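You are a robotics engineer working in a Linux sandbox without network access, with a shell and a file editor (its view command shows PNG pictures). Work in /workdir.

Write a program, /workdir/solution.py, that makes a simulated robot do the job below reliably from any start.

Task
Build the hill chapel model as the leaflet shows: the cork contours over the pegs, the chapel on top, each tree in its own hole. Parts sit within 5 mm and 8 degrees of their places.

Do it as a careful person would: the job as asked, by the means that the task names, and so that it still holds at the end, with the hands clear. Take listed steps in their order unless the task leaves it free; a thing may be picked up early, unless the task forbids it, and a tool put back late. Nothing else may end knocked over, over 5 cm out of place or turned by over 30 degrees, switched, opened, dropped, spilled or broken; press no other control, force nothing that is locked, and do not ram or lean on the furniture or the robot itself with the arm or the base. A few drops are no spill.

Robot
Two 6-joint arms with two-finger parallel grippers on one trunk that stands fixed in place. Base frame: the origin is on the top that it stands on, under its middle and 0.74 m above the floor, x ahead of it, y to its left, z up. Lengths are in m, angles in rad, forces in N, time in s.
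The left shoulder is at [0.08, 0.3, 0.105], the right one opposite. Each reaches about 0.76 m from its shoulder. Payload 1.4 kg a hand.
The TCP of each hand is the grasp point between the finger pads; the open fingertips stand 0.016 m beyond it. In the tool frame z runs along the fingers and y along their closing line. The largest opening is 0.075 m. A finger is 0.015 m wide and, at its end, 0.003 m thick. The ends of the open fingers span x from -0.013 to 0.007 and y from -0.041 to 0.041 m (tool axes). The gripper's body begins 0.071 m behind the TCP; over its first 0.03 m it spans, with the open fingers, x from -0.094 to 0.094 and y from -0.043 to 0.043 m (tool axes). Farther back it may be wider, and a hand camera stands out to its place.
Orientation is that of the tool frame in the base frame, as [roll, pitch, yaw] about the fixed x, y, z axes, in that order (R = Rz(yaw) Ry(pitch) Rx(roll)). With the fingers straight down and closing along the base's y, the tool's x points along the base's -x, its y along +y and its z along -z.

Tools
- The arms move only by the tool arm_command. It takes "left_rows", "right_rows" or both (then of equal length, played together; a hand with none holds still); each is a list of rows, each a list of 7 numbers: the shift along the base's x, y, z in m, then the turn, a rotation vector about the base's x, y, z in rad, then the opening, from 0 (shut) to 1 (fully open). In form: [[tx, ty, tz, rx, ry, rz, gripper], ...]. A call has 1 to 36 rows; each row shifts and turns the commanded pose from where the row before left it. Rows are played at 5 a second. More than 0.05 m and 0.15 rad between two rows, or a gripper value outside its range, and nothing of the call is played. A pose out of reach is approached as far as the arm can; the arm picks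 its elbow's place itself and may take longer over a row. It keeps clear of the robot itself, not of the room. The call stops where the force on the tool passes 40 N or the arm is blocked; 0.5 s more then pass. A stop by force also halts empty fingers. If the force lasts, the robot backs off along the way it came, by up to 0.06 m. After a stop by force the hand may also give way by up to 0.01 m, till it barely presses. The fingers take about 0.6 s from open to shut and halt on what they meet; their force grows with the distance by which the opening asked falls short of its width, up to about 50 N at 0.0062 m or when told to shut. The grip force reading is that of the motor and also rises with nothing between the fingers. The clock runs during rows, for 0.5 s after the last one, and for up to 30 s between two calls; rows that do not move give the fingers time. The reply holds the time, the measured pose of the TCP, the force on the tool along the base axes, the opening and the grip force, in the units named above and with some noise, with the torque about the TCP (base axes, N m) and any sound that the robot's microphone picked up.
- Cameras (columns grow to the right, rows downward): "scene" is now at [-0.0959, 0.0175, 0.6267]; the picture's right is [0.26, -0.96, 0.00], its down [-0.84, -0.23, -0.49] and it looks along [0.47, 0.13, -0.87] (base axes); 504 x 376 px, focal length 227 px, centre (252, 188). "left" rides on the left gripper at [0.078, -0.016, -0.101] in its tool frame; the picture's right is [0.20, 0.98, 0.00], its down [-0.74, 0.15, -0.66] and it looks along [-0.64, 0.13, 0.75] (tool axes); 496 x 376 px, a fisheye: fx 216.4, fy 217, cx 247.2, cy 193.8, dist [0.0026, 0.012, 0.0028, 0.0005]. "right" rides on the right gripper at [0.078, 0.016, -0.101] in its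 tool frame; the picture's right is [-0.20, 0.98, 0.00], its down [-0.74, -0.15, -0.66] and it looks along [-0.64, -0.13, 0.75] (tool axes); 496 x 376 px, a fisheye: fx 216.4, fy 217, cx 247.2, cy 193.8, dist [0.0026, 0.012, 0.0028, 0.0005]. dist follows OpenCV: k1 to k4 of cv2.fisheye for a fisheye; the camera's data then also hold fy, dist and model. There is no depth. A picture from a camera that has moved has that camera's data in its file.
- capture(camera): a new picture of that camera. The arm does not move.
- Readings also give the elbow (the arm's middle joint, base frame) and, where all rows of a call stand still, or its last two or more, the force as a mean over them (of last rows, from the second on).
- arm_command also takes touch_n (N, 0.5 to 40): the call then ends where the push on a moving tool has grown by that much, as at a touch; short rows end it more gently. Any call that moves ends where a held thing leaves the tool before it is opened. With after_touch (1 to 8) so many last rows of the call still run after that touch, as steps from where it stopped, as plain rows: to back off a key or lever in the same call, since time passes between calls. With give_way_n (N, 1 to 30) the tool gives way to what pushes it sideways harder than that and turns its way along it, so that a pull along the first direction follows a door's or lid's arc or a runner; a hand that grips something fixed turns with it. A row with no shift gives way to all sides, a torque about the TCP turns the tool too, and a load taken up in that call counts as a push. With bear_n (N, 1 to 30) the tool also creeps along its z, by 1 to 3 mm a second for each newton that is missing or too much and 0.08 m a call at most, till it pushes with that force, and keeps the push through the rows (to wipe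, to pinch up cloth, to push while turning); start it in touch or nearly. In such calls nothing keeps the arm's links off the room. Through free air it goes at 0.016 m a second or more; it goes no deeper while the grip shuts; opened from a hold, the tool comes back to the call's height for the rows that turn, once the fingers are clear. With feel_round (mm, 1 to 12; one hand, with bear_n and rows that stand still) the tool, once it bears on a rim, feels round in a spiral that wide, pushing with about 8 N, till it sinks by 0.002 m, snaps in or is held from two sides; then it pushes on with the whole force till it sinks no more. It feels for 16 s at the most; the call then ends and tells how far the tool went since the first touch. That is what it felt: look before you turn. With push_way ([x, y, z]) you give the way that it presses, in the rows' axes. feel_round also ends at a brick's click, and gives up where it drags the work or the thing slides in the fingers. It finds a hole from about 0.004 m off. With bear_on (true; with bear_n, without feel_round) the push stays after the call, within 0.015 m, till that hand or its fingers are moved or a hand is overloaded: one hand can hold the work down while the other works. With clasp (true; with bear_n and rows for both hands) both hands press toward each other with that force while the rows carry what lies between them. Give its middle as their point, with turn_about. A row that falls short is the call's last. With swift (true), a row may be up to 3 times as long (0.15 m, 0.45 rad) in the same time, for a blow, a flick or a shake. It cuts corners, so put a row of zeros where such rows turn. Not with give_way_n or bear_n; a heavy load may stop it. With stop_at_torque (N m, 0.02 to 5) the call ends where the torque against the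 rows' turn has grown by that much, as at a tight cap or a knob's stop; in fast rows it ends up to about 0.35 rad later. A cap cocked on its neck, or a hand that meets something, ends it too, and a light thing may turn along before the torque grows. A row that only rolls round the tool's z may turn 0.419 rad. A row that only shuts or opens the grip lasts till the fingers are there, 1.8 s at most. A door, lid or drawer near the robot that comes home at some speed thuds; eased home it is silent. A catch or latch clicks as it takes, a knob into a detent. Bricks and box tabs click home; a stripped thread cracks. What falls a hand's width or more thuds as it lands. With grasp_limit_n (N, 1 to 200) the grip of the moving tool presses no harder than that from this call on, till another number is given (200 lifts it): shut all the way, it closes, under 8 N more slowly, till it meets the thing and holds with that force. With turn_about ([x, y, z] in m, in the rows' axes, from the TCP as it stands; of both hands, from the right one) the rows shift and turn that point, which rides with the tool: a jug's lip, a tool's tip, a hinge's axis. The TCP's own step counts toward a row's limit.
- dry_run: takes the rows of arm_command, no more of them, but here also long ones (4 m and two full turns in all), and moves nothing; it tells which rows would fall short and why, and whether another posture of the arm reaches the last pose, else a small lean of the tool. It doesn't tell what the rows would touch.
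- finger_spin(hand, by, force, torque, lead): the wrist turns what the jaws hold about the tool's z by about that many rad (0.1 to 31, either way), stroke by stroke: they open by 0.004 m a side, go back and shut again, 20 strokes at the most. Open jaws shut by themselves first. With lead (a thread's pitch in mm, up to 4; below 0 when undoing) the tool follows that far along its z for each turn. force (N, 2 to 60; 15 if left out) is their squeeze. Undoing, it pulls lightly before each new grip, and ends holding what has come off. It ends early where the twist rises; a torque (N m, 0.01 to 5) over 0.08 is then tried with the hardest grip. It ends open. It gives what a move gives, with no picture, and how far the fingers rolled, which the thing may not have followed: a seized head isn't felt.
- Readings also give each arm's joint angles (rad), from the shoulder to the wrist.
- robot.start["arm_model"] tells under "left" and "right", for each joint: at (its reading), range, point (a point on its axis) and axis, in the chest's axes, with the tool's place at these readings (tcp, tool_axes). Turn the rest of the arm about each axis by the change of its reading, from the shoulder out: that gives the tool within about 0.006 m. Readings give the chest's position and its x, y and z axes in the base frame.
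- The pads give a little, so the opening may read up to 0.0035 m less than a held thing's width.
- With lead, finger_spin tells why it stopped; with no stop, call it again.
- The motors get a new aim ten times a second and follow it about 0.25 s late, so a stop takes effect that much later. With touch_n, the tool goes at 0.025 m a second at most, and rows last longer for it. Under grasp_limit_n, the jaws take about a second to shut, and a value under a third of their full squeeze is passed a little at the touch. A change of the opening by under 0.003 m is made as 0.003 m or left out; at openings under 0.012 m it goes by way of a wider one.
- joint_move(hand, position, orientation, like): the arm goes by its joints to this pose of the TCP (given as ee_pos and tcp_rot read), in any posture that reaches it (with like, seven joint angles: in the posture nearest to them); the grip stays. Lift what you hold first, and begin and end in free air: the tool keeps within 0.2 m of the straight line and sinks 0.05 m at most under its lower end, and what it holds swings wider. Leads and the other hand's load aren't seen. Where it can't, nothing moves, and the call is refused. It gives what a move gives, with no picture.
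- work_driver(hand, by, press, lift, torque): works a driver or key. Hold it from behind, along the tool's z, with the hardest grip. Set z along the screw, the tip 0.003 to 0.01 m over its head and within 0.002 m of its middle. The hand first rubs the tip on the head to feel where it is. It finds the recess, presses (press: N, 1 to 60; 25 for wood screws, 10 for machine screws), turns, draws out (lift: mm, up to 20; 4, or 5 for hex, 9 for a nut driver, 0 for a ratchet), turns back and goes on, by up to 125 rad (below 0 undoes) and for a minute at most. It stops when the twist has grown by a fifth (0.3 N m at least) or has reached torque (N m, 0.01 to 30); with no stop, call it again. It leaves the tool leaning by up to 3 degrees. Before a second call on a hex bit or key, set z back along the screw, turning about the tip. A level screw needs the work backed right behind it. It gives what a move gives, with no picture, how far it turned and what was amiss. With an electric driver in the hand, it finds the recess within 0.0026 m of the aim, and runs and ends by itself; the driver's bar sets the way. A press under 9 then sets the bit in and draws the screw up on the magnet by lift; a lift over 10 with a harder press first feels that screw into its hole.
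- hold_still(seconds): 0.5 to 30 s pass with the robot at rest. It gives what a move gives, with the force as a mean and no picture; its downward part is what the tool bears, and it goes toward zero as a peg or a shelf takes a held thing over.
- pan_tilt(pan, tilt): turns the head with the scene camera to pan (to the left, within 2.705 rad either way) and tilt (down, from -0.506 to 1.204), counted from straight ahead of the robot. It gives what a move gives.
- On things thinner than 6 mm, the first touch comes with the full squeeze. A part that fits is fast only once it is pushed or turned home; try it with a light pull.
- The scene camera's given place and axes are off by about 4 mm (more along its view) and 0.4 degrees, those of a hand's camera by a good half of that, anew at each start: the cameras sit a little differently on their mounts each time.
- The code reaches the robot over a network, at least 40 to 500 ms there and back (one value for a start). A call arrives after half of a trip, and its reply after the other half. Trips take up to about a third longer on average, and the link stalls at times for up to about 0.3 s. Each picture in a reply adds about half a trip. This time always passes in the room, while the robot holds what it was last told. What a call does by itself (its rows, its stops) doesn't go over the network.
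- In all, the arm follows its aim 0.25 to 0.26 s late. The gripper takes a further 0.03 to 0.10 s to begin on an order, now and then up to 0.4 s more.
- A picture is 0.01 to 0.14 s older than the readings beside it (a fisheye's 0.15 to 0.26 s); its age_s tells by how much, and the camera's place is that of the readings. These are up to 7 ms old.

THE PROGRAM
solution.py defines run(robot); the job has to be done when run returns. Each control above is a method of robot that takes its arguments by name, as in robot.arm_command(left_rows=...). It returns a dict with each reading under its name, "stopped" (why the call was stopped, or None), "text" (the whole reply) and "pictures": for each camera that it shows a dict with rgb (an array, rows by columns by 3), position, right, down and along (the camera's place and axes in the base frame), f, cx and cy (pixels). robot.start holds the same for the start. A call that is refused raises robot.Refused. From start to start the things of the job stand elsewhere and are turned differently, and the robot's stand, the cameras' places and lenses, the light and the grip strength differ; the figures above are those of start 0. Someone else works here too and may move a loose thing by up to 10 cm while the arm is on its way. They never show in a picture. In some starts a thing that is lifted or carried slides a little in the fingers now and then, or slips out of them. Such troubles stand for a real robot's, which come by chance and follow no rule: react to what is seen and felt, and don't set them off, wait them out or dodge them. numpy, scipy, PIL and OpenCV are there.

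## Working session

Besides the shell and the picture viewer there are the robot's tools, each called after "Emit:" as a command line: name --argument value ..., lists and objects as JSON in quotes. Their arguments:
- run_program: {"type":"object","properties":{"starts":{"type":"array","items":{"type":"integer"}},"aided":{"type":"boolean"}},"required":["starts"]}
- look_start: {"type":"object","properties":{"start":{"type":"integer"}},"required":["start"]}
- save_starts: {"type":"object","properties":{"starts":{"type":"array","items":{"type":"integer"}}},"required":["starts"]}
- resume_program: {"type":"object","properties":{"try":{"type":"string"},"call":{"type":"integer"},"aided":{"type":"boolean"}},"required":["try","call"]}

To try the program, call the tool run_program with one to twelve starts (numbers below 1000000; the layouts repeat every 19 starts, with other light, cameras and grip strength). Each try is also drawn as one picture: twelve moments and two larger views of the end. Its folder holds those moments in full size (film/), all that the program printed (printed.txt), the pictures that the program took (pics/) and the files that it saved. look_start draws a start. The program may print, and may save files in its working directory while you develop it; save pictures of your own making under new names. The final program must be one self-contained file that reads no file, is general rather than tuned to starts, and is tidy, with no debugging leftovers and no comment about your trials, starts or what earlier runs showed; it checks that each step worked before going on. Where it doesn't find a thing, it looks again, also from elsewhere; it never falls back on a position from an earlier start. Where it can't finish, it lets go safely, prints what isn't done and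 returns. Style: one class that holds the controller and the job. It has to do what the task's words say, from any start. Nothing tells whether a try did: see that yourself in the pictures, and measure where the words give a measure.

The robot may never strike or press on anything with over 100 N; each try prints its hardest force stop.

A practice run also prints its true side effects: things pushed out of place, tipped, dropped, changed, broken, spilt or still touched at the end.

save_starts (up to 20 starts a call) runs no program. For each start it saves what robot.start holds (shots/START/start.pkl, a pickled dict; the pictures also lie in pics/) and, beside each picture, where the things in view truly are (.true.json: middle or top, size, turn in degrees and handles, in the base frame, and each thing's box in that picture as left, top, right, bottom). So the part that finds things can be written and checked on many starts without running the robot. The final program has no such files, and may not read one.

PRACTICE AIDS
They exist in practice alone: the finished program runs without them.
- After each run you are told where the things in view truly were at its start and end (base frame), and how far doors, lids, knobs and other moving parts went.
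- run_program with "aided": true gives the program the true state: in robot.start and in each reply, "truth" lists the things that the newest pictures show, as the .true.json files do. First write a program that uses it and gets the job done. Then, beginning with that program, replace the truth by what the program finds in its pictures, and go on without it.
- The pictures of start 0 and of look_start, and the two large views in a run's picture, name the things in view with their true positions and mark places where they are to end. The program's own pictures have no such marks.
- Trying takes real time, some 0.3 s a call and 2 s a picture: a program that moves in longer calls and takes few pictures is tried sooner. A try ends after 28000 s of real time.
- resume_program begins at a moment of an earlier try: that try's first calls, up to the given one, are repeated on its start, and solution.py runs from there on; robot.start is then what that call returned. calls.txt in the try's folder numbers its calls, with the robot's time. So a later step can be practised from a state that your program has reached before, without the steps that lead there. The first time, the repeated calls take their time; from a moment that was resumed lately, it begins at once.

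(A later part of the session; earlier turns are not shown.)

```bash
cd /workdir/src; cat e_move.py f_job.py
```

```text
    # ------------------------------------------------------------------------------------- moving

    def readings_for(self, arm, T):
        """The joint readings at which the tool is truly at T."""
        return joint_angles(inverse(self.where(arm.parent)) @ T) - self.joint_errors(arm, self.state)

    def tool_at(self, arm, q):
        return self.where(arm.parent) @ links(q + self.joint_errors(arm, self.state))[..., -1, :, :]

    def drive(self, arm, waypoints, pace=0.012, grip=None, free=True):
        """Go through joint readings, aiming ahead of each joint by its friction, which is learnt
        in free air. True unless the move was stopped."""
        commands, before, senses = [arm.command], arm.q, np.zeros(6)
        for q in waypoints:
            moving = abs(q - before) > 0.0005
            lead = arm.bias + np.sign(q - before) * moving * arm.friction * friction_lags(q)
            commands += [before + lead] * int(abs(q - before).max() > 0.1) + [q + lead]
            senses, before = np.where(moving, np.sign(q - before), senses), q
        aims = [arm.command]
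        for a, b in zip(commands, commands[1:]):
            fine = links(np.linspace(a, b, 9))[:, -1]
            steps = np.array([between(A, B) for A, B in zip(fine, fine[1:])])
            count = 8 * max(norm(steps[:, :3], axis=1).max() / pace, norm(steps[:, 3:], axis=1).max() / 0.13)
            aims += list(np.linspace(a, b, int(count) + 2)[1:])
        aims = np.array(aims + aims[-1:] * (3 if free else 1))
        poses = links(aims)[:, -1]
        arm.grip = arm.grip if grip is None else float(np.clip(grip, 0, FULL_OPENING))
        rows = [[*between(A, B).tolist(), arm.grip / FULL_OPENING] for A, B in zip(poses, poses[1:])]
        for first in range(0, len(rows), 36):
            reply = self.robot.arm_command(**{arm.name + "_rows": rows[first:first + 36]})
            self.read(reply)
            if "measured" in (reply["stopped"] or ""):
                arm.command = arm.q
                return False
            if "out of reach" in reply["text"]:
                arm.command = arm.q + commands[-1] - before
                return False
            if reply["stopped"]:
                # Other stops leave the aim on the path, as far along as the tool got.
                path = np.linspace(aims[:-1], aims[1:], 20).reshape(-1, 6)
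                apart = (links(path)[:, -1] - links(arm.q)[-1]) * (0.1, 0.1, 0.1, 1)
                arm.command = path[norm(apart, axis=(1, 2)).argmin()]
                return False
        arm.command, lags = commands[-1], friction_lags(arm.q)
        surprise = free * abs(senses) * np.clip(arm.command - arm.q - arm.bias - senses * arm.friction * lags, -0.008, 0.008)
        arm.bias += 0.35 * surprise
        arm.friction = np.clip(arm.friction + 0.1 * senses * surprise / lags, 0.6, 1.6)
        return True

    def glide(self, arm, poses, pace=0.016, **options):
        """Move the tool in straight lines through true poses."""
        path = [self.where(arm)]
        for T in poses:
            start, step = path[-1], between(path[-1], T)
            path += [nudged(start, share * step) for share in np.linspace(0, 1, int(norm(step[:3]) / 0.015) + 2)[1:]]
        return self.drive(arm, np.clip(self.readings_for(arm, np.array(path[1:])), LOWEST, HIGHEST), pace, **options)

    def settle(self, arm, T, point, weights, tolerance, tries=3, **options):
        """Bring the tool to pose T, as judged at a point in its frame. Each joint that moves stops a
        little at random, so only those move that gain more than that. Gives the error that remains."""
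        for attempt in range(tries + 1):
            frames = self.where(arm.parent) @ links(arm.q + self.joint_errors(arm, self.state))
            here = frames[-1] @ shift(*point)
            error = weights * between(here, T @ shift(*point))
            effects = weights[:, None] * (lever(np.eye(3), -here[:3, 3]) @ joint_twists(frames))
            effects = effects * np.array(list(product((0, 1), repeat=6)))[:, None]
            steps = np.linalg.solve(effects.swapaxes(1, 2) @ effects + 2e-5 * np.eye(6), (error @ effects)[..., None])
            risks = ((effects @ steps)[..., 0] - error) ** 2 + ((SCATTER * effects) ** 2).sum(2)
            step = steps[risks.sum(1).argmin(), :, 0]
            if norm(error) < tolerance or attempt == tries or not step.any():
                break
            if not self.drive(arm, [np.clip(arm.q + step, LOWEST, HIGHEST)], **options):
                return np.inf
        return norm(error)

    def shove(self, arm, T, point, force):
        """Aim the tool at pose T and bear straight down at a point in its frame, then ease off."""
        frames = links(arm.q)
        rise = (lever(np.eye(3), -apply(frames[-1], point[None])[0]) @ joint_twists(frames))[2]
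        aim = np.clip(self.readings_for(arm, T) - force * rise / STIFFNESS, LOWEST, HIGHEST)
        if self.drive(arm, [aim], 0.008, free=False):
            self.drive(arm, [arm.q], 0.04, free=False)

    def clearance(self, arm, q, opening, solids, load=None, enough=0.02):
        """How far the arm at readings q stays from things, the table and the robot; bulky parts count
        as nearer. load: a shape and its pose in the tool's frame."""
        moving = self.arm_solids(arm, q, opening)
        pairs = list(zip(moving, self.care * np.array([0, 0, 0.004, 0.008, 0.008, 0.008])))
        if load:
            pairs.append((Record(shape=load[0], T=moving[2].T @ load[1]), 0))
        fixed = solids + self.robot_solids(without=arm, parked=True)
        gaps = np.full(len(q), enough)
        for number, (solid, spare) in enumerate(pairs):
            gaps = np.minimum(gaps, apply(solid.T, solid.shape.corners)[..., 2].min(-1) - spare)
            for other in fixed + (moving[-2:] if number not in (3, 4, 5) else []):
                spare_too = spare + (0.008 * self.care if other.shape.slack is None else 2 * other.shape.slack)
                gaps = np.minimum(gaps, gap(solid.shape, solid.T, other.shape, other.T, enough + spare_too) - spare_too)
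        return gaps

    def obstacles(self, *but):
        return self.solids(thing for thing in self.things.values()
                           if thing.T is not None and thing.parent not in self.arms and thing not in but)

    def load_of(self, arm):
        return arm.held and (arm.held.shape, self.relative(arm.held, arm))

    def raised(self, arm, q, height, tuck):
        """Readings that lift the tool to a height, drawn in by tuck or as far as the arm's length asks."""
        T = links(q)[-1]
        inward = min(tuck, max(0, norm(T[:2, 3]) - 0.22)) + np.linspace(0, 0.3, 31)
        options = joint_angles(shift(-inward * np.cos(q[0]), -inward * np.sin(q[0]), max(0, height - T[2, 3])) @ T)
        return np.clip(options[np.argmax(options[:, 2] > 0.6)], LOWEST, HIGHEST)

    def route(self, arm, goal, opening):
        """Waypoints to the readings goal that pass well over everything, or None."""
        things, load = self.obstacles(), self.load_of(arm)
        top = max([PEG_TOP] + [apply(solid.T, solid.shape.corners)[:, 2].max() for solid in things if solid.shape.radius < 0.2])
        best = (0.0, None)
        for extra, tuck in product((0.06, 0.12, 0.2), (0, 0.07, 0.15)):
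            path = [arm.q, *[self.raised(arm, q, top + extra, tuck) for q in (arm.q, goal)], goal]
            if abs(goal - arm.q).max() < 0.35 and (extra, tuck) == (0.06, 0):
                path = [arm.q, goal]
            q = np.vstack([np.linspace(a, b, int(abs(b - a).max() / 0.04) + 2) for a, b in zip(path, path[1:])])
            gaps = self.clearance(arm, q, opening, things, load)
            tools = links(q)[:, -1, :3, 3]
            wanted = np.min([gaps[end] - 0.002 + 0.15 * norm(tools - tools[end], axis=1) for end in (0, -1)], 0)
            margin = (gaps - np.minimum(wanted, 0.018)).min()
            if margin >= 0:
                return path[1:]
            if gaps.min() > best[0]:
                best = (gaps.min(), path[1:])
        return best[1]

    def travel(self, arm, goal, grip=None):
        """Go to the readings goal through free air, with the other arm parked; true on arrival."""
        if goal is not arm.parked and not all(self.park(other) for other in self.arms if other is not arm):
            return False
        path = self.route(arm, goal, max(arm.opening, grip or 0))
        return path is not None and self.drive(arm, path, 0.04, grip)

    def is_parked(self, arm):
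        return abs(arm.q - arm.parked).max() < 0.08

    def park(self, arm):
        return self.is_parked(arm) or self.travel(arm, arm.parked)

    def view(self, arm, target, turn=0.0):
        """Take a picture of a place from well above, with the hand turned so far from facing it."""
        facing = np.arctan2(*(target - self.where(arm.parent)[:3, 3])[1::-1])
        tilt, heading, away = np.array(list(product(np.radians(range(0, 61, 10)), np.radians(range(-90, 91, 15)), (0.17, 0.22, 0.28, 0.35)))).T
        tools = shift(*target) @ spin(Z, facing + heading) @ spin(Y, -tilt) @ FINGERS_DOWN @ shift(z=-away)
        q = self.readings_for(arm, tools)
        costs = abs(heading - turn) + 2 * abs(tilt - 0.4) + 6 * away
        order = [i for i in np.argsort(costs) if leeway(q[i]) > 0.05 and tools[i, 2, 3] > 0.16][:60]
        clear = self.clearance(arm, q[order], FULL_OPENING, self.obstacles(), self.load_of(arm), 0.04) > 0.035 if order else []
        for i in np.array(order, int)[clear][:3]:
            if self.travel(arm, q[i], None if arm.held else FULL_OPENING):
                return self.look(arm.camera)
        return None

    # ----------------------------------------------------------------------------------- handling

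    def approach(self, arm, thing, grasp):
        """Bring the open hand over a part, following it if it has been moved. Gives the tool's pose
        in the part's frame, or None."""
        for _ in range(3):
            depth = self.depth_of(thing)
            cost, turn = self.ways(arm, thing.kind, grasp, self.where(thing), depth, self.obstacles(thing), False, 0.3)
            tool = self.where(thing) @ turn[0] @ grasp.T[0]
            hover = self.readings_for(arm, backed_off(tool, rise(depth), RETREAT))
            if np.isinf(cost[0]) or not self.travel(arm, hover, grasp.width[0] + 2 * grasp.play[0]):
                return None
            self.look(arm.camera, thing)
            if thing not in self.sure_things():
                return None
            if (abs(between(tool, self.where(thing) @ turn[0] @ grasp.T[0])) < 3 * BOUNDS).all():
                return turn[0] @ grasp.T[0]
        return None

    def reach_in(self, arm, thing, hold, lift):
        """Lower the fingers to the pose hold in a part's frame; true if they get there."""
        pads, weights = 0.01 * Z, np.array([1, 1, 1, 0.05, 0.05, 0.03])
        before = self.where(thing) @ hold
        if not self.glide(arm, [backed_off(before, lift, 0)]):
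            return False
        self.look(arm.camera, thing)
        tool = self.where(thing) @ hold
        return (thing in self.sure_things() and (abs(between(before, tool)) < 2 * BOUNDS).all()
                and self.settle(arm, backed_off(tool, lift, 0), pads, weights * (1, 1, 0.4, 1, 1, 1), 0.002, 2) < 0.004
                and self.glide(arm, [tool]) and self.settle(arm, tool, pads, weights, 0.0015, 2) < 0.004)

    def pinch(self, arm, thing, hold, grasp):
        """Shut the fingers on a part; true if they stop at its width."""
        if not (self.drive(arm, [], grip=0) and -0.006 < arm.opening - grasp.width[0] < 0.004):
            self.loosen(thing, JOLT * thing.freedom)
            return False
        # The pads centre the part and, unless it is round, turn it square to themselves.
        drift = between(np.eye(4), self.relative(thing, arm) @ hold) * (1, 0, 1, 0.5, 1, 0.5)
        square = hold if thing.kind in TREES else grasp.T[0]
        doubt = 1.5 * SLIDE + JOLT * (2.5 * norm(between(hold, square)[3:]) + (not self.is_upright(thing)))
        self.put_node(thing, arm, nudged(np.eye(4), drift) @ inverse(square), doubt)
        arm.held, arm.width = thing, arm.opening
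        return True

    def drag(self, arm, thing, tow):
        """Pull a contour along by the fingertips in its window, then leave it to be looked for."""
        T, start = self.where(thing), self.where(arm)
        end, down = T @ tow.tool, shift(z=-0.006)
        self.glide(arm, [down @ start, down @ end], 0.008, free=False)
        self.glide(arm, [shift(*0.005 * unit((start - end)[:3, 3])) @ self.where(arm)], free=False)
        self.put_node(thing, None, laid_down(thing.kind, T @ tow.end), JOLT * FLAT)
        thing.sure = False

    def perform(self, move):
        """Make a planned move; the arm ends clear of the part, with an empty hand."""
        arm, thing, grasp = move.arm, move.thing, move.grasp
        hold, lift = self.approach(arm, thing, grasp), rise(self.depth_of(thing))
        if hold is None:
            return
        posture, there = self.readings_for(arm, self.where(thing) @ hold), self.reach_in(arm, thing, hold, lift)
        if there and move.tow:
            self.drag(arm, thing, move.tow)
            self.withdraw(arm, lift + 0.006)
        elif there and self.pinch(arm, thing, hold, grasp):
            self.withdraw(arm, lift)
            for _ in range(2):
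                if self.holds(arm):
                    self.put(arm, grasp, move.seat, move.spot)
            if self.holds(arm):
                self.set_aside(arm, grasp, move.seat)
        else:
            arm.fumbles.append(posture)
            self.withdraw(arm, lift, grasp.width[0] + 2 * grasp.play[0])
            self.look(arm.camera, thing)

    def holds(self, arm):
        """Whether the hand still holds its part; one that has slipped out counts as lost."""
        if arm.held and arm.opening < arm.width - 0.007:
            self.lose(arm)
        return bool(arm.held)

    def lose(self, arm):
        thing, arm.held = arm.held, None
        self.put_node(thing, None, self.where(thing), JOLT)
        thing.sure = False

    def withdraw(self, arm, lift, opening=None):
        """Lift the hand and draw it back; with an opening, the fingers go there first."""
        if opening is not None:
            self.drive(arm, [], grip=opening)
        tool = self.where(arm)
        self.glide(arm, [backed_off(tool, lift, 0), backed_off(tool, lift, RETREAT)], free=False)

    def watch(self, arm, slide=1.0):
        """Look at a held part, which may have slid; true if it is still held and seen."""
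        if not self.holds(arm):
            return False
        thing = arm.held
        self.loosen(thing, slide * SLIDE)
        pic = self.look(arm.camera, thing)
        if not thing.sure and self.search(thing, [pic]):
            self.look(arm.camera, thing)
        seen, thing.sure = thing.sure, True
        return seen

    def carry(self, arm, grasp, goal, mouth):
        """Bring the held part over the pose that the function goal gives. Gives how it is to be
        turned and lifted against that pose, or None."""
        thing = arm.held
        for _ in range(4):
            hold = Record(**{**vars(grasp), "T": self.relative(arm, thing)[None]})
            cost, variant = self.ways(arm, thing.kind, hold, goal(), mouth, self.obstacles(), True, 0)
            turn = pose(variant[0, :3, :3])
            tool = goal() @ turn @ hold.T[0]
            if np.isinf(cost[0]):
                return None
            arrived = self.travel(arm, self.readings_for(arm, backed_off(tool, rise(mouth), RETREAT)))
            if not (self.watch(arm, 2) or (arm.held and not mouth)):
                return None
            if not self.board.sure and not self.find(self.board):
                return None
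            if arrived and (abs(between(tool, goal() @ turn @ self.relative(arm, thing))) < 2 * BOUNDS).all():
                return turn, variant[0, 2, 3]
        return None

    def lower(self, arm, goal, mouth, drop):
        """Line the held part up over the pose that goal gives and bring it down; true once it is on."""
        thing, trim = arm.held, np.zeros(3)

        def steer(height, z_weight, tolerance, tries, **options):
            weights = np.array([1, 1, z_weight, 0.03, 0.03, 0.03 * (thing.kind not in TREES) + 0.003])
            return self.settle(arm, tool(height), self.relative(thing, arm)[:3, 3], weights, tolerance, tries, **options)

        def tool(height):
            return pose(position=trim + height * Z) @ goal() @ self.relative(arm, thing)

        def sink(height, forces):
            self.glide(arm, [tool(height - 0.003)], 0.008, free=False)
            for force in forces:
                if between(tool(height), self.where(arm))[2] > 0.0025:
                    self.shove(arm, tool(height), self.relative(thing, arm)[:3, 3], force)

        for share in (1, 0, 1.7, -0.7, 0):
            self.glide(arm, [tool(mouth + 0.007)])
            seen = self.watch(arm)
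            if arm.held and not mouth:
                steer(0.003, 1, 0.0015, 2)
                steer(0, 1, 0.001, 1, free=False)
                return self.holds(arm)
            if not seen:
                return False
            steer(mouth + 0.003, 0.5, 0.001, 2)
            if not self.watch(arm, 0.3):
                return False
            steer(mouth + 0.0025, 0.4, 0.0007, 4)
            steer(mouth - 0.004, 0.4, 0, 1, free=False)
            sink(max(mouth - 0.012, 0), (4, 8))
            self.loosen(self.board, FLAT * BOUNDS / 4)
            self.loosen(arm, 2 * DRIFT)
            if not self.watch(arm):
                return False
            offset = misfit(thing.kind, self.where(thing), pose(position=trim) @ goal())
            if mouth - offset[2] > max(0.004, 1.5 * norm(offset[:2])) and norm(offset[3:5]) < 0.15:
                if offset[2] > drop + 0.004:
                    sink(drop, (5, 10, 15))
                self.loosen(self.board, FLAT * BOUNDS / 3)
                return True
            # The part rests on the mouth; if it seems higher or lower, its distance from the camera is misjudged.
            ray = unit((self.where(thing) - self.where(arm.camera))[:3, 3])
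            trim = share * ray * np.clip((offset[2] + trim[2] - mouth) * ray[2] / (ray[2] ** 2 + 0.05), -0.004, 0.004)
            self.glide(arm, [backed_off(self.where(arm), mouth + 0.007 - offset[2], 0)], free=False)
        return False

    def put(self, arm, grasp, seat, spot):
        """Put the held part on its seat, or on the table if a spot is given; true once it is let go."""
        thing, mouth = arm.held, seat.mouth if spot is None else 0

        def goal():
            return self.goal_of(seat) if spot is None else spot

        how = self.carry(arm, grasp, goal, mouth)
        if how is None:
            return False
        if not self.lower(arm, lambda: goal() @ how[0], mouth, how[1]):
            arm.fumbles.append(arm.q)
            self.withdraw(arm, max(rise(mouth) - misfit(thing.kind, self.where(thing), goal())[2], 0))
            return False
        offset = misfit(thing.kind, self.where(thing), goal())
        if spot is None:
            self.put_node(thing, self.board, seat.T @ how[0] @ shift(z=np.clip(offset[2], 0, mouth)), BOUNDS / 3)
        else:
            self.put_node(thing, None, shift(*offset[:2]) @ spot @ how[0], BOUNDS / 2 * (FLAT if spot[2, 2] > 0.9 else 1))
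        arm.held = None
        self.withdraw(arm, rise(mouth) - max(offset[2], 0), grasp.width[0] + RELEASE * grasp.play[0])
        if spot is None:
            self.inspect(arm, thing, seat.T @ how[0], np.clip(offset[2], 0, mouth))
        elif thing.kind in TREES:
            thing.sure = False
        return True

    def inspect(self, arm, thing, home, highest):
        """See how far down toward its home pose on the baseboard a part has come."""
        data, trials = self.robot.capture(camera=arm.name)["pictures"][arm.name], []
        sigmas = np.array([0.0006, 0.0006, 0.002, 0.025, 0.025, 0.015])
        self.note_motion(arm, given_pose(data) @ inverse(arm.camera.T))
        for height in np.arange(0, highest + 0.005, 0.005):
            self.put_node(thing, self.board, home @ shift(z=height), sigmas)
            share = self.fit(data, arm.camera, self.sure_things(), self.spread).pic.share[thing.name]
            trials.append((share if height else max(share, 0.3), -height))
        self.put_node(thing, self.board, home @ shift(z=-max(trials)[1]), sigmas)
        self.absorb(data, arm.camera, thing)

    def press(self, thing, seat):
        """Push a contour that hangs on the pegs down, with a finger on either side of them."""
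        goal, others = self.goal_of(seat), self.obstacles(thing)
        costs = np.array([self.ways(arm, thing.kind, PRESSES, goal, 0.02, others, False, 0.5)[0] for arm in self.arms])
        number, way = np.unravel_index(costs.argmin(), costs.shape)
        arm, tool, lift = self.arms[number], goal @ PRESSES.T[way], rise(seat.mouth)
        if np.isfinite(costs.min()) and self.travel(arm, self.readings_for(arm, backed_off(tool, lift, 0.02)), PRESSES.width[way]):
            self.look(arm.camera)
            if thing in self.sure_things():
                tool = self.goal_of(seat) @ PRESSES.T[way]
                self.glide(arm, [backed_off(tool, lift, 0)])
                self.glide(arm, [backed_off(tool, -0.002, 0)], 0.008, free=False)
                self.shove(arm, tool, 0.016 * Z, 12)
                self.glide(arm, [backed_off(tool, lift, 0), backed_off(tool, lift, 0.02)], free=False)
                self.loosen(self.board, FLAT * BOUNDS / 3)
                self.inspect(arm, thing, seat.T, seat.mouth)

    def set_aside(self, arm, grasp, seat):
        """Get rid of a held part that can't go on its seat as it is held."""
        thing = arm.held
        hold = Record(**{**vars(grasp), "T": self.relative(arm, thing)[None]})
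        takes = np.array([[0 if other is arm else np.inf] for other in self.arms])
        spot = self.relay(thing, seat, hold, takes, self.obstacles())[1]
        if spot is None or not self.put(arm, grasp, seat, spot):
            self.let_go(arm)

    def let_go(self, arm):
        """Lower what a hand holds till it or the hand is about to touch something, and leave it there."""
        if self.holds(arm):
            tools = shift(z=-np.arange(0, 0.4, 0.003)) @ self.where(arm)
            gaps = self.clearance(arm, self.readings_for(arm, tools), arm.opening, self.obstacles(), self.load_of(arm))
            self.glide(arm, [tools[np.argmax(gaps < 0.002)]], free=False)
            self.lose(arm)
            self.withdraw(arm, 0.02, arm.width + 0.012)

    # ------------------------------------------------------------------------------------ the job

    def nearest_arm(self, point):
        return min(self.arms, key=lambda arm: norm(self.where(arm.parent)[:3, 3] - point))

    def middle_of(self, thing):
        return apply(self.where(thing), thing.shape.middle[None])[0]

    def find(self, thing):
        """Look for a thing from where the cameras are, then from the hands, outward from where it was."""
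        thing.sought += 1
        pics = [self.look(self.scene)] + [self.look(arm.camera) for arm in self.arms if not self.is_parked(arm)]
        if self.search(thing, pics) or thing.kind == "leaflet":
            return thing.sure
        last = thing if thing.T is not None else self.board
        centre = self.middle_of(last)[:2] if last.T is not None else GRID[self.table].mean(0)
        targets = GRID[::10, ::10][self.table[::10, ::10]]
        for number in range(14):
            if not len(targets):
                break
            target = targets[norm(targets - centre, axis=1).argmin()]
            targets = targets[norm(targets - target, axis=1) > 0.1 * (number > 0) - 0.01]
            holding = [arm for arm in self.arms if arm.held]
            pic = self.view((holding or [self.nearest_arm(np.r_[target, 0])])[0], np.r_[target, 0.02], (0.7, -0.7, 0)[number % 3])
            pics += [pic] if pic else []
            if pic and self.search(thing, pics[-3:]):
                return True
        return False

    def locate(self, *needed):
        """Look for whatever has left its place; true if the needed things are all found."""
        for thing in self.things.values():
            if not thing.sure and (thing in needed or thing.sought < 3):
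                self.find(thing)
        return all(thing in self.sure_things() for thing in needed)

    def survey(self):
        """Find the table and the large things from the head, then the small ones from a hand."""
        def scene(data):
            pic = picture(data)
            pic.blockers = self.robot_solids()
            prepare_search(pic, pic.blockers)
            return pic

        pics = [scene(self.robot.start["pictures"]["scene"])]
        for arm in self.arms:
            self.drive(arm, [arm.parked], 0.04)
        data = self.robot.capture(camera="scene")["pictures"]["scene"]
        pics.append(scene(data))
        self.table, self.bare = table_cells(pics)
        for name, x in RACK_ROW.items():
            self.put_node(self.things[name], self.rack, shift(x, 0, 0.004), [0.0005, 0.0005, 0.0005, 0.02, 0.02, 0])
        for name in ("baseboard", "leaflet", *OUTLINES, "rack"):
            self.search(self.things[name], pics)
        pics = [self.absorb(data, self.scene)]
        for thing, turn in ((self.board, 0), (self.rack, 0.7), (self.rack, -0.7)):
            if thing.sure or self.find(thing):
                pics.append(self.view(self.nearest_arm(self.where(self.board)[:3, 3]), self.middle_of(thing), turn))
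        for thing in self.things.values():
            if thing.sure or self.search(thing, [pic for pic in pics if pic]) or self.find(thing):
                footprint = grown(hull_of(np.c_[cells_at(apply(self.where(thing), thing.shape.corners))]), 0.012)
                self.table = hull_of(np.argwhere(self.table | footprint & (thing.kind != "leaflet")))
                self.bare |= footprint & (thing.kind in GRASPS)

    def sits(self, thing, seat):
        """Whether a part is seen on its seat; if so, it counts as part of the model from now on."""
        T = self.relative(thing, self.board)
        if (abs(misfit(thing.kind, T, seat.T)) < BOUNDS * np.repeat([1, 1 + (thing.kind in TREES)], 3)).all():
            square = max(seat.T @ likenesses(thing.kind), key=lambda turned: turned[:3, 0] @ T[:3, 0])
            self.put_node(thing, self.board, *((T, BOUNDS / 4) if thing.kind in TREES else (square, SNUG)))
            seat.part = thing
        return seat.part is thing

    def mount(self, thing, seat):
        """Get a part onto its seat; true once it is seen to sit there."""
        turns = [0, 0.7, -0.7]
        for arm in self.arms:
            arm.fumbles = []
        for attempt in range(16):
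            if not self.locate(self.board, thing, thing.parent or thing):
                return False
            if self.sits(thing, seat):
                return True
            offset = misfit(thing.kind, self.where(thing), self.goal_of(seat))
            if thing.kind in OUTLINES and (abs(offset * FLAT) < 2 * BOUNDS).all() and offset[2] < seat.mouth and attempt % 3:
                self.press(thing, seat)
            elif move := self.next_move(thing, seat):
                self.perform(move)
            elif turns:
                self.view(self.nearest_arm(self.middle_of(thing)), self.middle_of(thing), turns.pop(0))
            else:
                break
        return False

    def open_seats(self):
        """The empty seats of the first step that has any."""
        return next(filter(None, ([seat for seat in stage if not seat.part] for stage in self.stages)), [])

    def review(self):
        """Look the finished model over; the seat of a part that isn't seen there is open again."""
        middle = self.middle_of(self.board)
        pics = [pic for turn in (0.8, -0.8) if (pic := self.view(self.nearest_arm(middle), middle, turn))]
        for seat in [seat for stage in self.stages for seat in stage if seat.kind not in OUTLINES]:
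            found, expected = [sum(counts.get(seat.part.name, 0) for counts in both) for both in
                               ([pic.found for pic in pics], [pic.expected for pic in pics])]
            if found < 0.3 * expected - 4:
                seat.part.sure, seat.part = False, None

    def build(self):
        """Do the whole job, and tell what is left if it can't be finished."""
        try:
            self.survey()
            for _ in range(3):
                while self.open_seats() and self.mount(*self.choose(self.open_seats())):
                    pass
                if self.open_seats():
                    break
                self.review()
                if not self.open_seats():
                    break
        except self.robot.Refused as refusal:
            print("A call was refused:", refusal)
        for arm in self.arms:
            self.let_go(arm)
            self.park(arm)
        missing = [seat.name for stage in self.stages for seat in stage if not seat.part]
        print("Not done: " + ", ".join(missing) if missing else "The model is built.")
```

```bash
cd /workdir/src; cat t50.py t51.py t48.py t49.py; ls -t t5*.py | head; ls -la /tmp/treeviews.pkl
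```

```text
# dataset of tree views with poses that don't rest on the tree's own edges
from tools import *
import re
from multiprocessing import Pool
def one(d):
    run=os.path.basename(d);L=load_log(run);out=[];cur=None
    for l in open(d+'/log.txt'):
        w=l.split()
        m=re.search(r' mount ((spruce|birch) \d)',l)
        if m: cur=dict(name=m[1],n=int(w[0]),pinch=None)
        elif cur and ' pinch ' in l: cur['pinch'],cur['arm']=int(w[0])+1,w[3]
        elif cur and cur['pinch'] and ' look ' in l:
            b=restore(run,cur['n']);t=b.things[cur['name']];pics=[];arm=[a for a in b.arms if a.name==cur['arm']][0]
            for x in b.things.values(): x.shape=SHAPES[x.kind]
            if t.parent is b.rack:
                replay(b,L,cur['n'],cur['pinch'],lambda n,pic,r:pics.append((pic,b.where(b.rack),b.solids(x for x in b.sure_things() if x is not t))))
                for pic,R,others in pics[-2:]:
                    pic.blockers=pic.blockers+others
                    T=R@shift(RACK_ROW[t.name],0,.004);out.append(Record(run=run,kind=t.kind,held=False,pic=pic,T=T))
                rel=inverse(b.where(arm))@b.where(b.rack)@shift(RACK_ROW[t.name],0,.004)
                c=apply(rel,.032*Z[None])[0];ax=rel[:3,2];turn=Rotation.align_vectors([unit(ax*(1,0,1))],[ax])[0].as_matrix()
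                rel=pose(turn,c*(1,0,1))@pose(position=-c)@rel
                b.put_node(t,arm,rel,3*SLIDE);arm.held=t;pics=[]
                replay(b,L,cur['pinch'],int(w[0]),lambda n,pic,r:pics.append(pic))
                pic=pics[-1];pic.blockers=pic.blockers+b.solids(x for x in b.sure_things() if x is not t)
                out.append(Record(run=run,kind=t.kind,held=True,pic=pic,T=b.where(arm)@rel))
            cur=None
    for v in out:
        v.pic.rgb=np.uint8(v.pic.rgb);v.pic.light=None;v.pic.edges=v.pic.errors=None
    return out
if __name__=='__main__':
    with Pool(2) as p: V=sum(p.map(one,sorted(glob.glob('/workdir/runs/018*')+glob.glob('/workdir/runs/022*')),1),[])
    pickle.dump(V,open('/tmp/treeviews.pkl','wb'));print(len(V))
from tools import *
def views(kind):
    V=[v for v in pickle.load(open('/tmp/treeviews.pkl','rb')) if v.kind==kind]
    for v in V:
        v.pic.rgb=np.float32(v.pic.rgb);v.pic.light=cv2.GaussianBlur((v.pic.rgb/255)**GAMMA,(0,0),.5)
        ray=unit(apply(v.T,.032*Z[None])[0]-v.pic.T[:3,3]);v.el=np.degrees(np.arcsin(-ray@v.T[:3,2]));v.side=unit(np.cross(ray,v.T[:3,2]))
    return V
if __name__=='__main__':
  ims=[]
  for kind in TREES:
    V=views(kind)
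    for held in(False,True):
        print(kind,held,np.percentile([v.el for v in V if v.held==held],[0,25,50,75,100]).round())
    for held,lo,hi in((False,0,32),(False,32,39),(False,39,60),(True,0,25),(True,25,36),(True,36,60)):
        acc=[];u,z=np.meshgrid(np.arange(-.014,.014,.0001),np.arange(.07,-.008,-.0001))
        for v in V:
            if v.held==held and lo<v.el<=hi:
                T=fit_alone(SHAPES[kind],v.T,np.array([.001,.001,.001,1e-4,1e-4,1e-4]),[v.pic])[0]
                im=lookup(v.pic.light,project(v.pic,T[:3,3]+u[...,None]*v.side+z[...,None]*T[:3,2]));acc.append(im/im.mean())
        im=np.uint8(np.clip(170*np.median(acc,0).clip(0)**.45,0,255))[:,:,::-1].copy() if acc else np.zeros(u.shape+(3,),np.uint8)
        for k in range(0,71,10): cv2.line(im,(0,700-k*10),(12,700-k*10),(0,0,255));
        cv2.putText(im,'%d %d-%d n%d'%(held,lo,hi,len(acc)),(5,15),0,.5,(0,0,255));ims.append(im)
  mont(ims,6,1,'/workdir/v/c42.png')
# zoomed in-hand pictures of trees at the first look after the pinch
from tools import *
import re
def first_looks(pattern,kind):
    for d in sorted(glob.glob(f'/workdir/runs/{pattern}*')):
        name=None
        for l in open(d+'/log.txt'):
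            m=re.search(r' pinch (\w+) (%s \d)'%kind,l)
            if m: name,arm,n0=m[2],m[1],int(l.split()[0])
            if name and ' look ' in l: yield os.path.basename(d),n0,int(l.split()[0]),name,arm,l;name=None
if __name__=='__main__':
    ims=[]
    for kind in TREES:
        cs=list(first_looks('022',kind))+list(first_looks('018',kind))
        u=np.array([[float(x) for x in c[-1].split('upd')[1].split()[:6]] for c in cs if 'start93' not in c[0]])
        print(kind,len(u),'mean',u.mean(0).round(2),'sd',u.std(0).round(2))
        for run,n0,n,name,arm,l in cs[::len(cs)//6][:6]:
            L=load_log(run);rgb=L[n][2]['pictures'][arm]['rgb'];x=247+(12 if arm=='left' else -8)
            ims.append(cv2.resize(gam(rgb[122:242,x-34:x+26],.55),None,fx=5,fy=5,interpolation=cv2.INTER_CUBIC))
        print([x for x in L[n][2]['truth'] if kind in x['name']][0])
    mont(ims,6,1,'/workdir/v/c41.png')
# bias of the held tree against the hole, just before the first insertion (truth - estimate): along ray, across, up
from tools import *
import re
for kind in TREES:
    out=[]
    for d in sorted(sum((glob.glob(f'/workdir/runs/{p}*') for p in sys.argv[1:]),[])):
        L=pickle.load(open(d+'/log.pkl','rb'));k=None;seen=set()
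        for l in open(d+'/log.txt'):
            m=re.search(r' put (\w+) %s at \((.*), (.*)\)'%kind,l)
            if m and (m[2],m[3]) not in seen: k=0;arm=m[1];seen.add((m[2],m[3]));seat=min(stages()[-1],key=lambda s:norm(s.T[:2,3]-(float(m[2]),float(m[3]))))
            if k is not None and ' look ' in l:
                k+=1
                if k==3 and '| off' in l:
                    n=int(l.split()[0]);r=L[n][2];off=np.array([float(x) for x in l.split('| off')[1].split()])
                    B=true_poses([x for x in r['truth'] if 'baseboard' in x['name']]).get('baseboard')
                    if B is not None:
                        hole=(B@seat.T)[:3,3];h=.032 if kind=='spruce' else .025
                        x=min((x for x in r['truth'] if kind in x['name']),key=lambda x:norm(x['centre']-hole-(h+.012)*Z))
                        est=off[:3]/1e3+h*(Z+np.cross(np.radians(off[3:]),Z));e=(x['centre']-hole-est)*1e3
                        ray=hole-r['pictures'][arm]['position'];u=unit(ray*(1,1,0))
                        out.append([e@u,e@np.cross(Z,u)*SIDES[arm],e[2],x['tilt'],norm(off[3:5]),np.degrees(np.arcsin(-unit(ray)[2]))])
                    k=None
    o=np.array(out);print(kind,len(o),'along, across, up, true tilt, est tilt, elevation\n mean',o.mean(0).round(2),'\n sd',o.std(0).round(2))
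    for lo,hi in((0,35),(35,45),(45,90)):
        s=o[(o[:,5]>lo)&(o[:,5]<=hi)]
        if len(s): print('  elev',lo,hi,len(s),s.mean(0).round(2))
t51.py
t50.py
t5.py
-rw-r--r-- 1 agent agent 204213464 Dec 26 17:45 /tmp/treeviews.pkl
```

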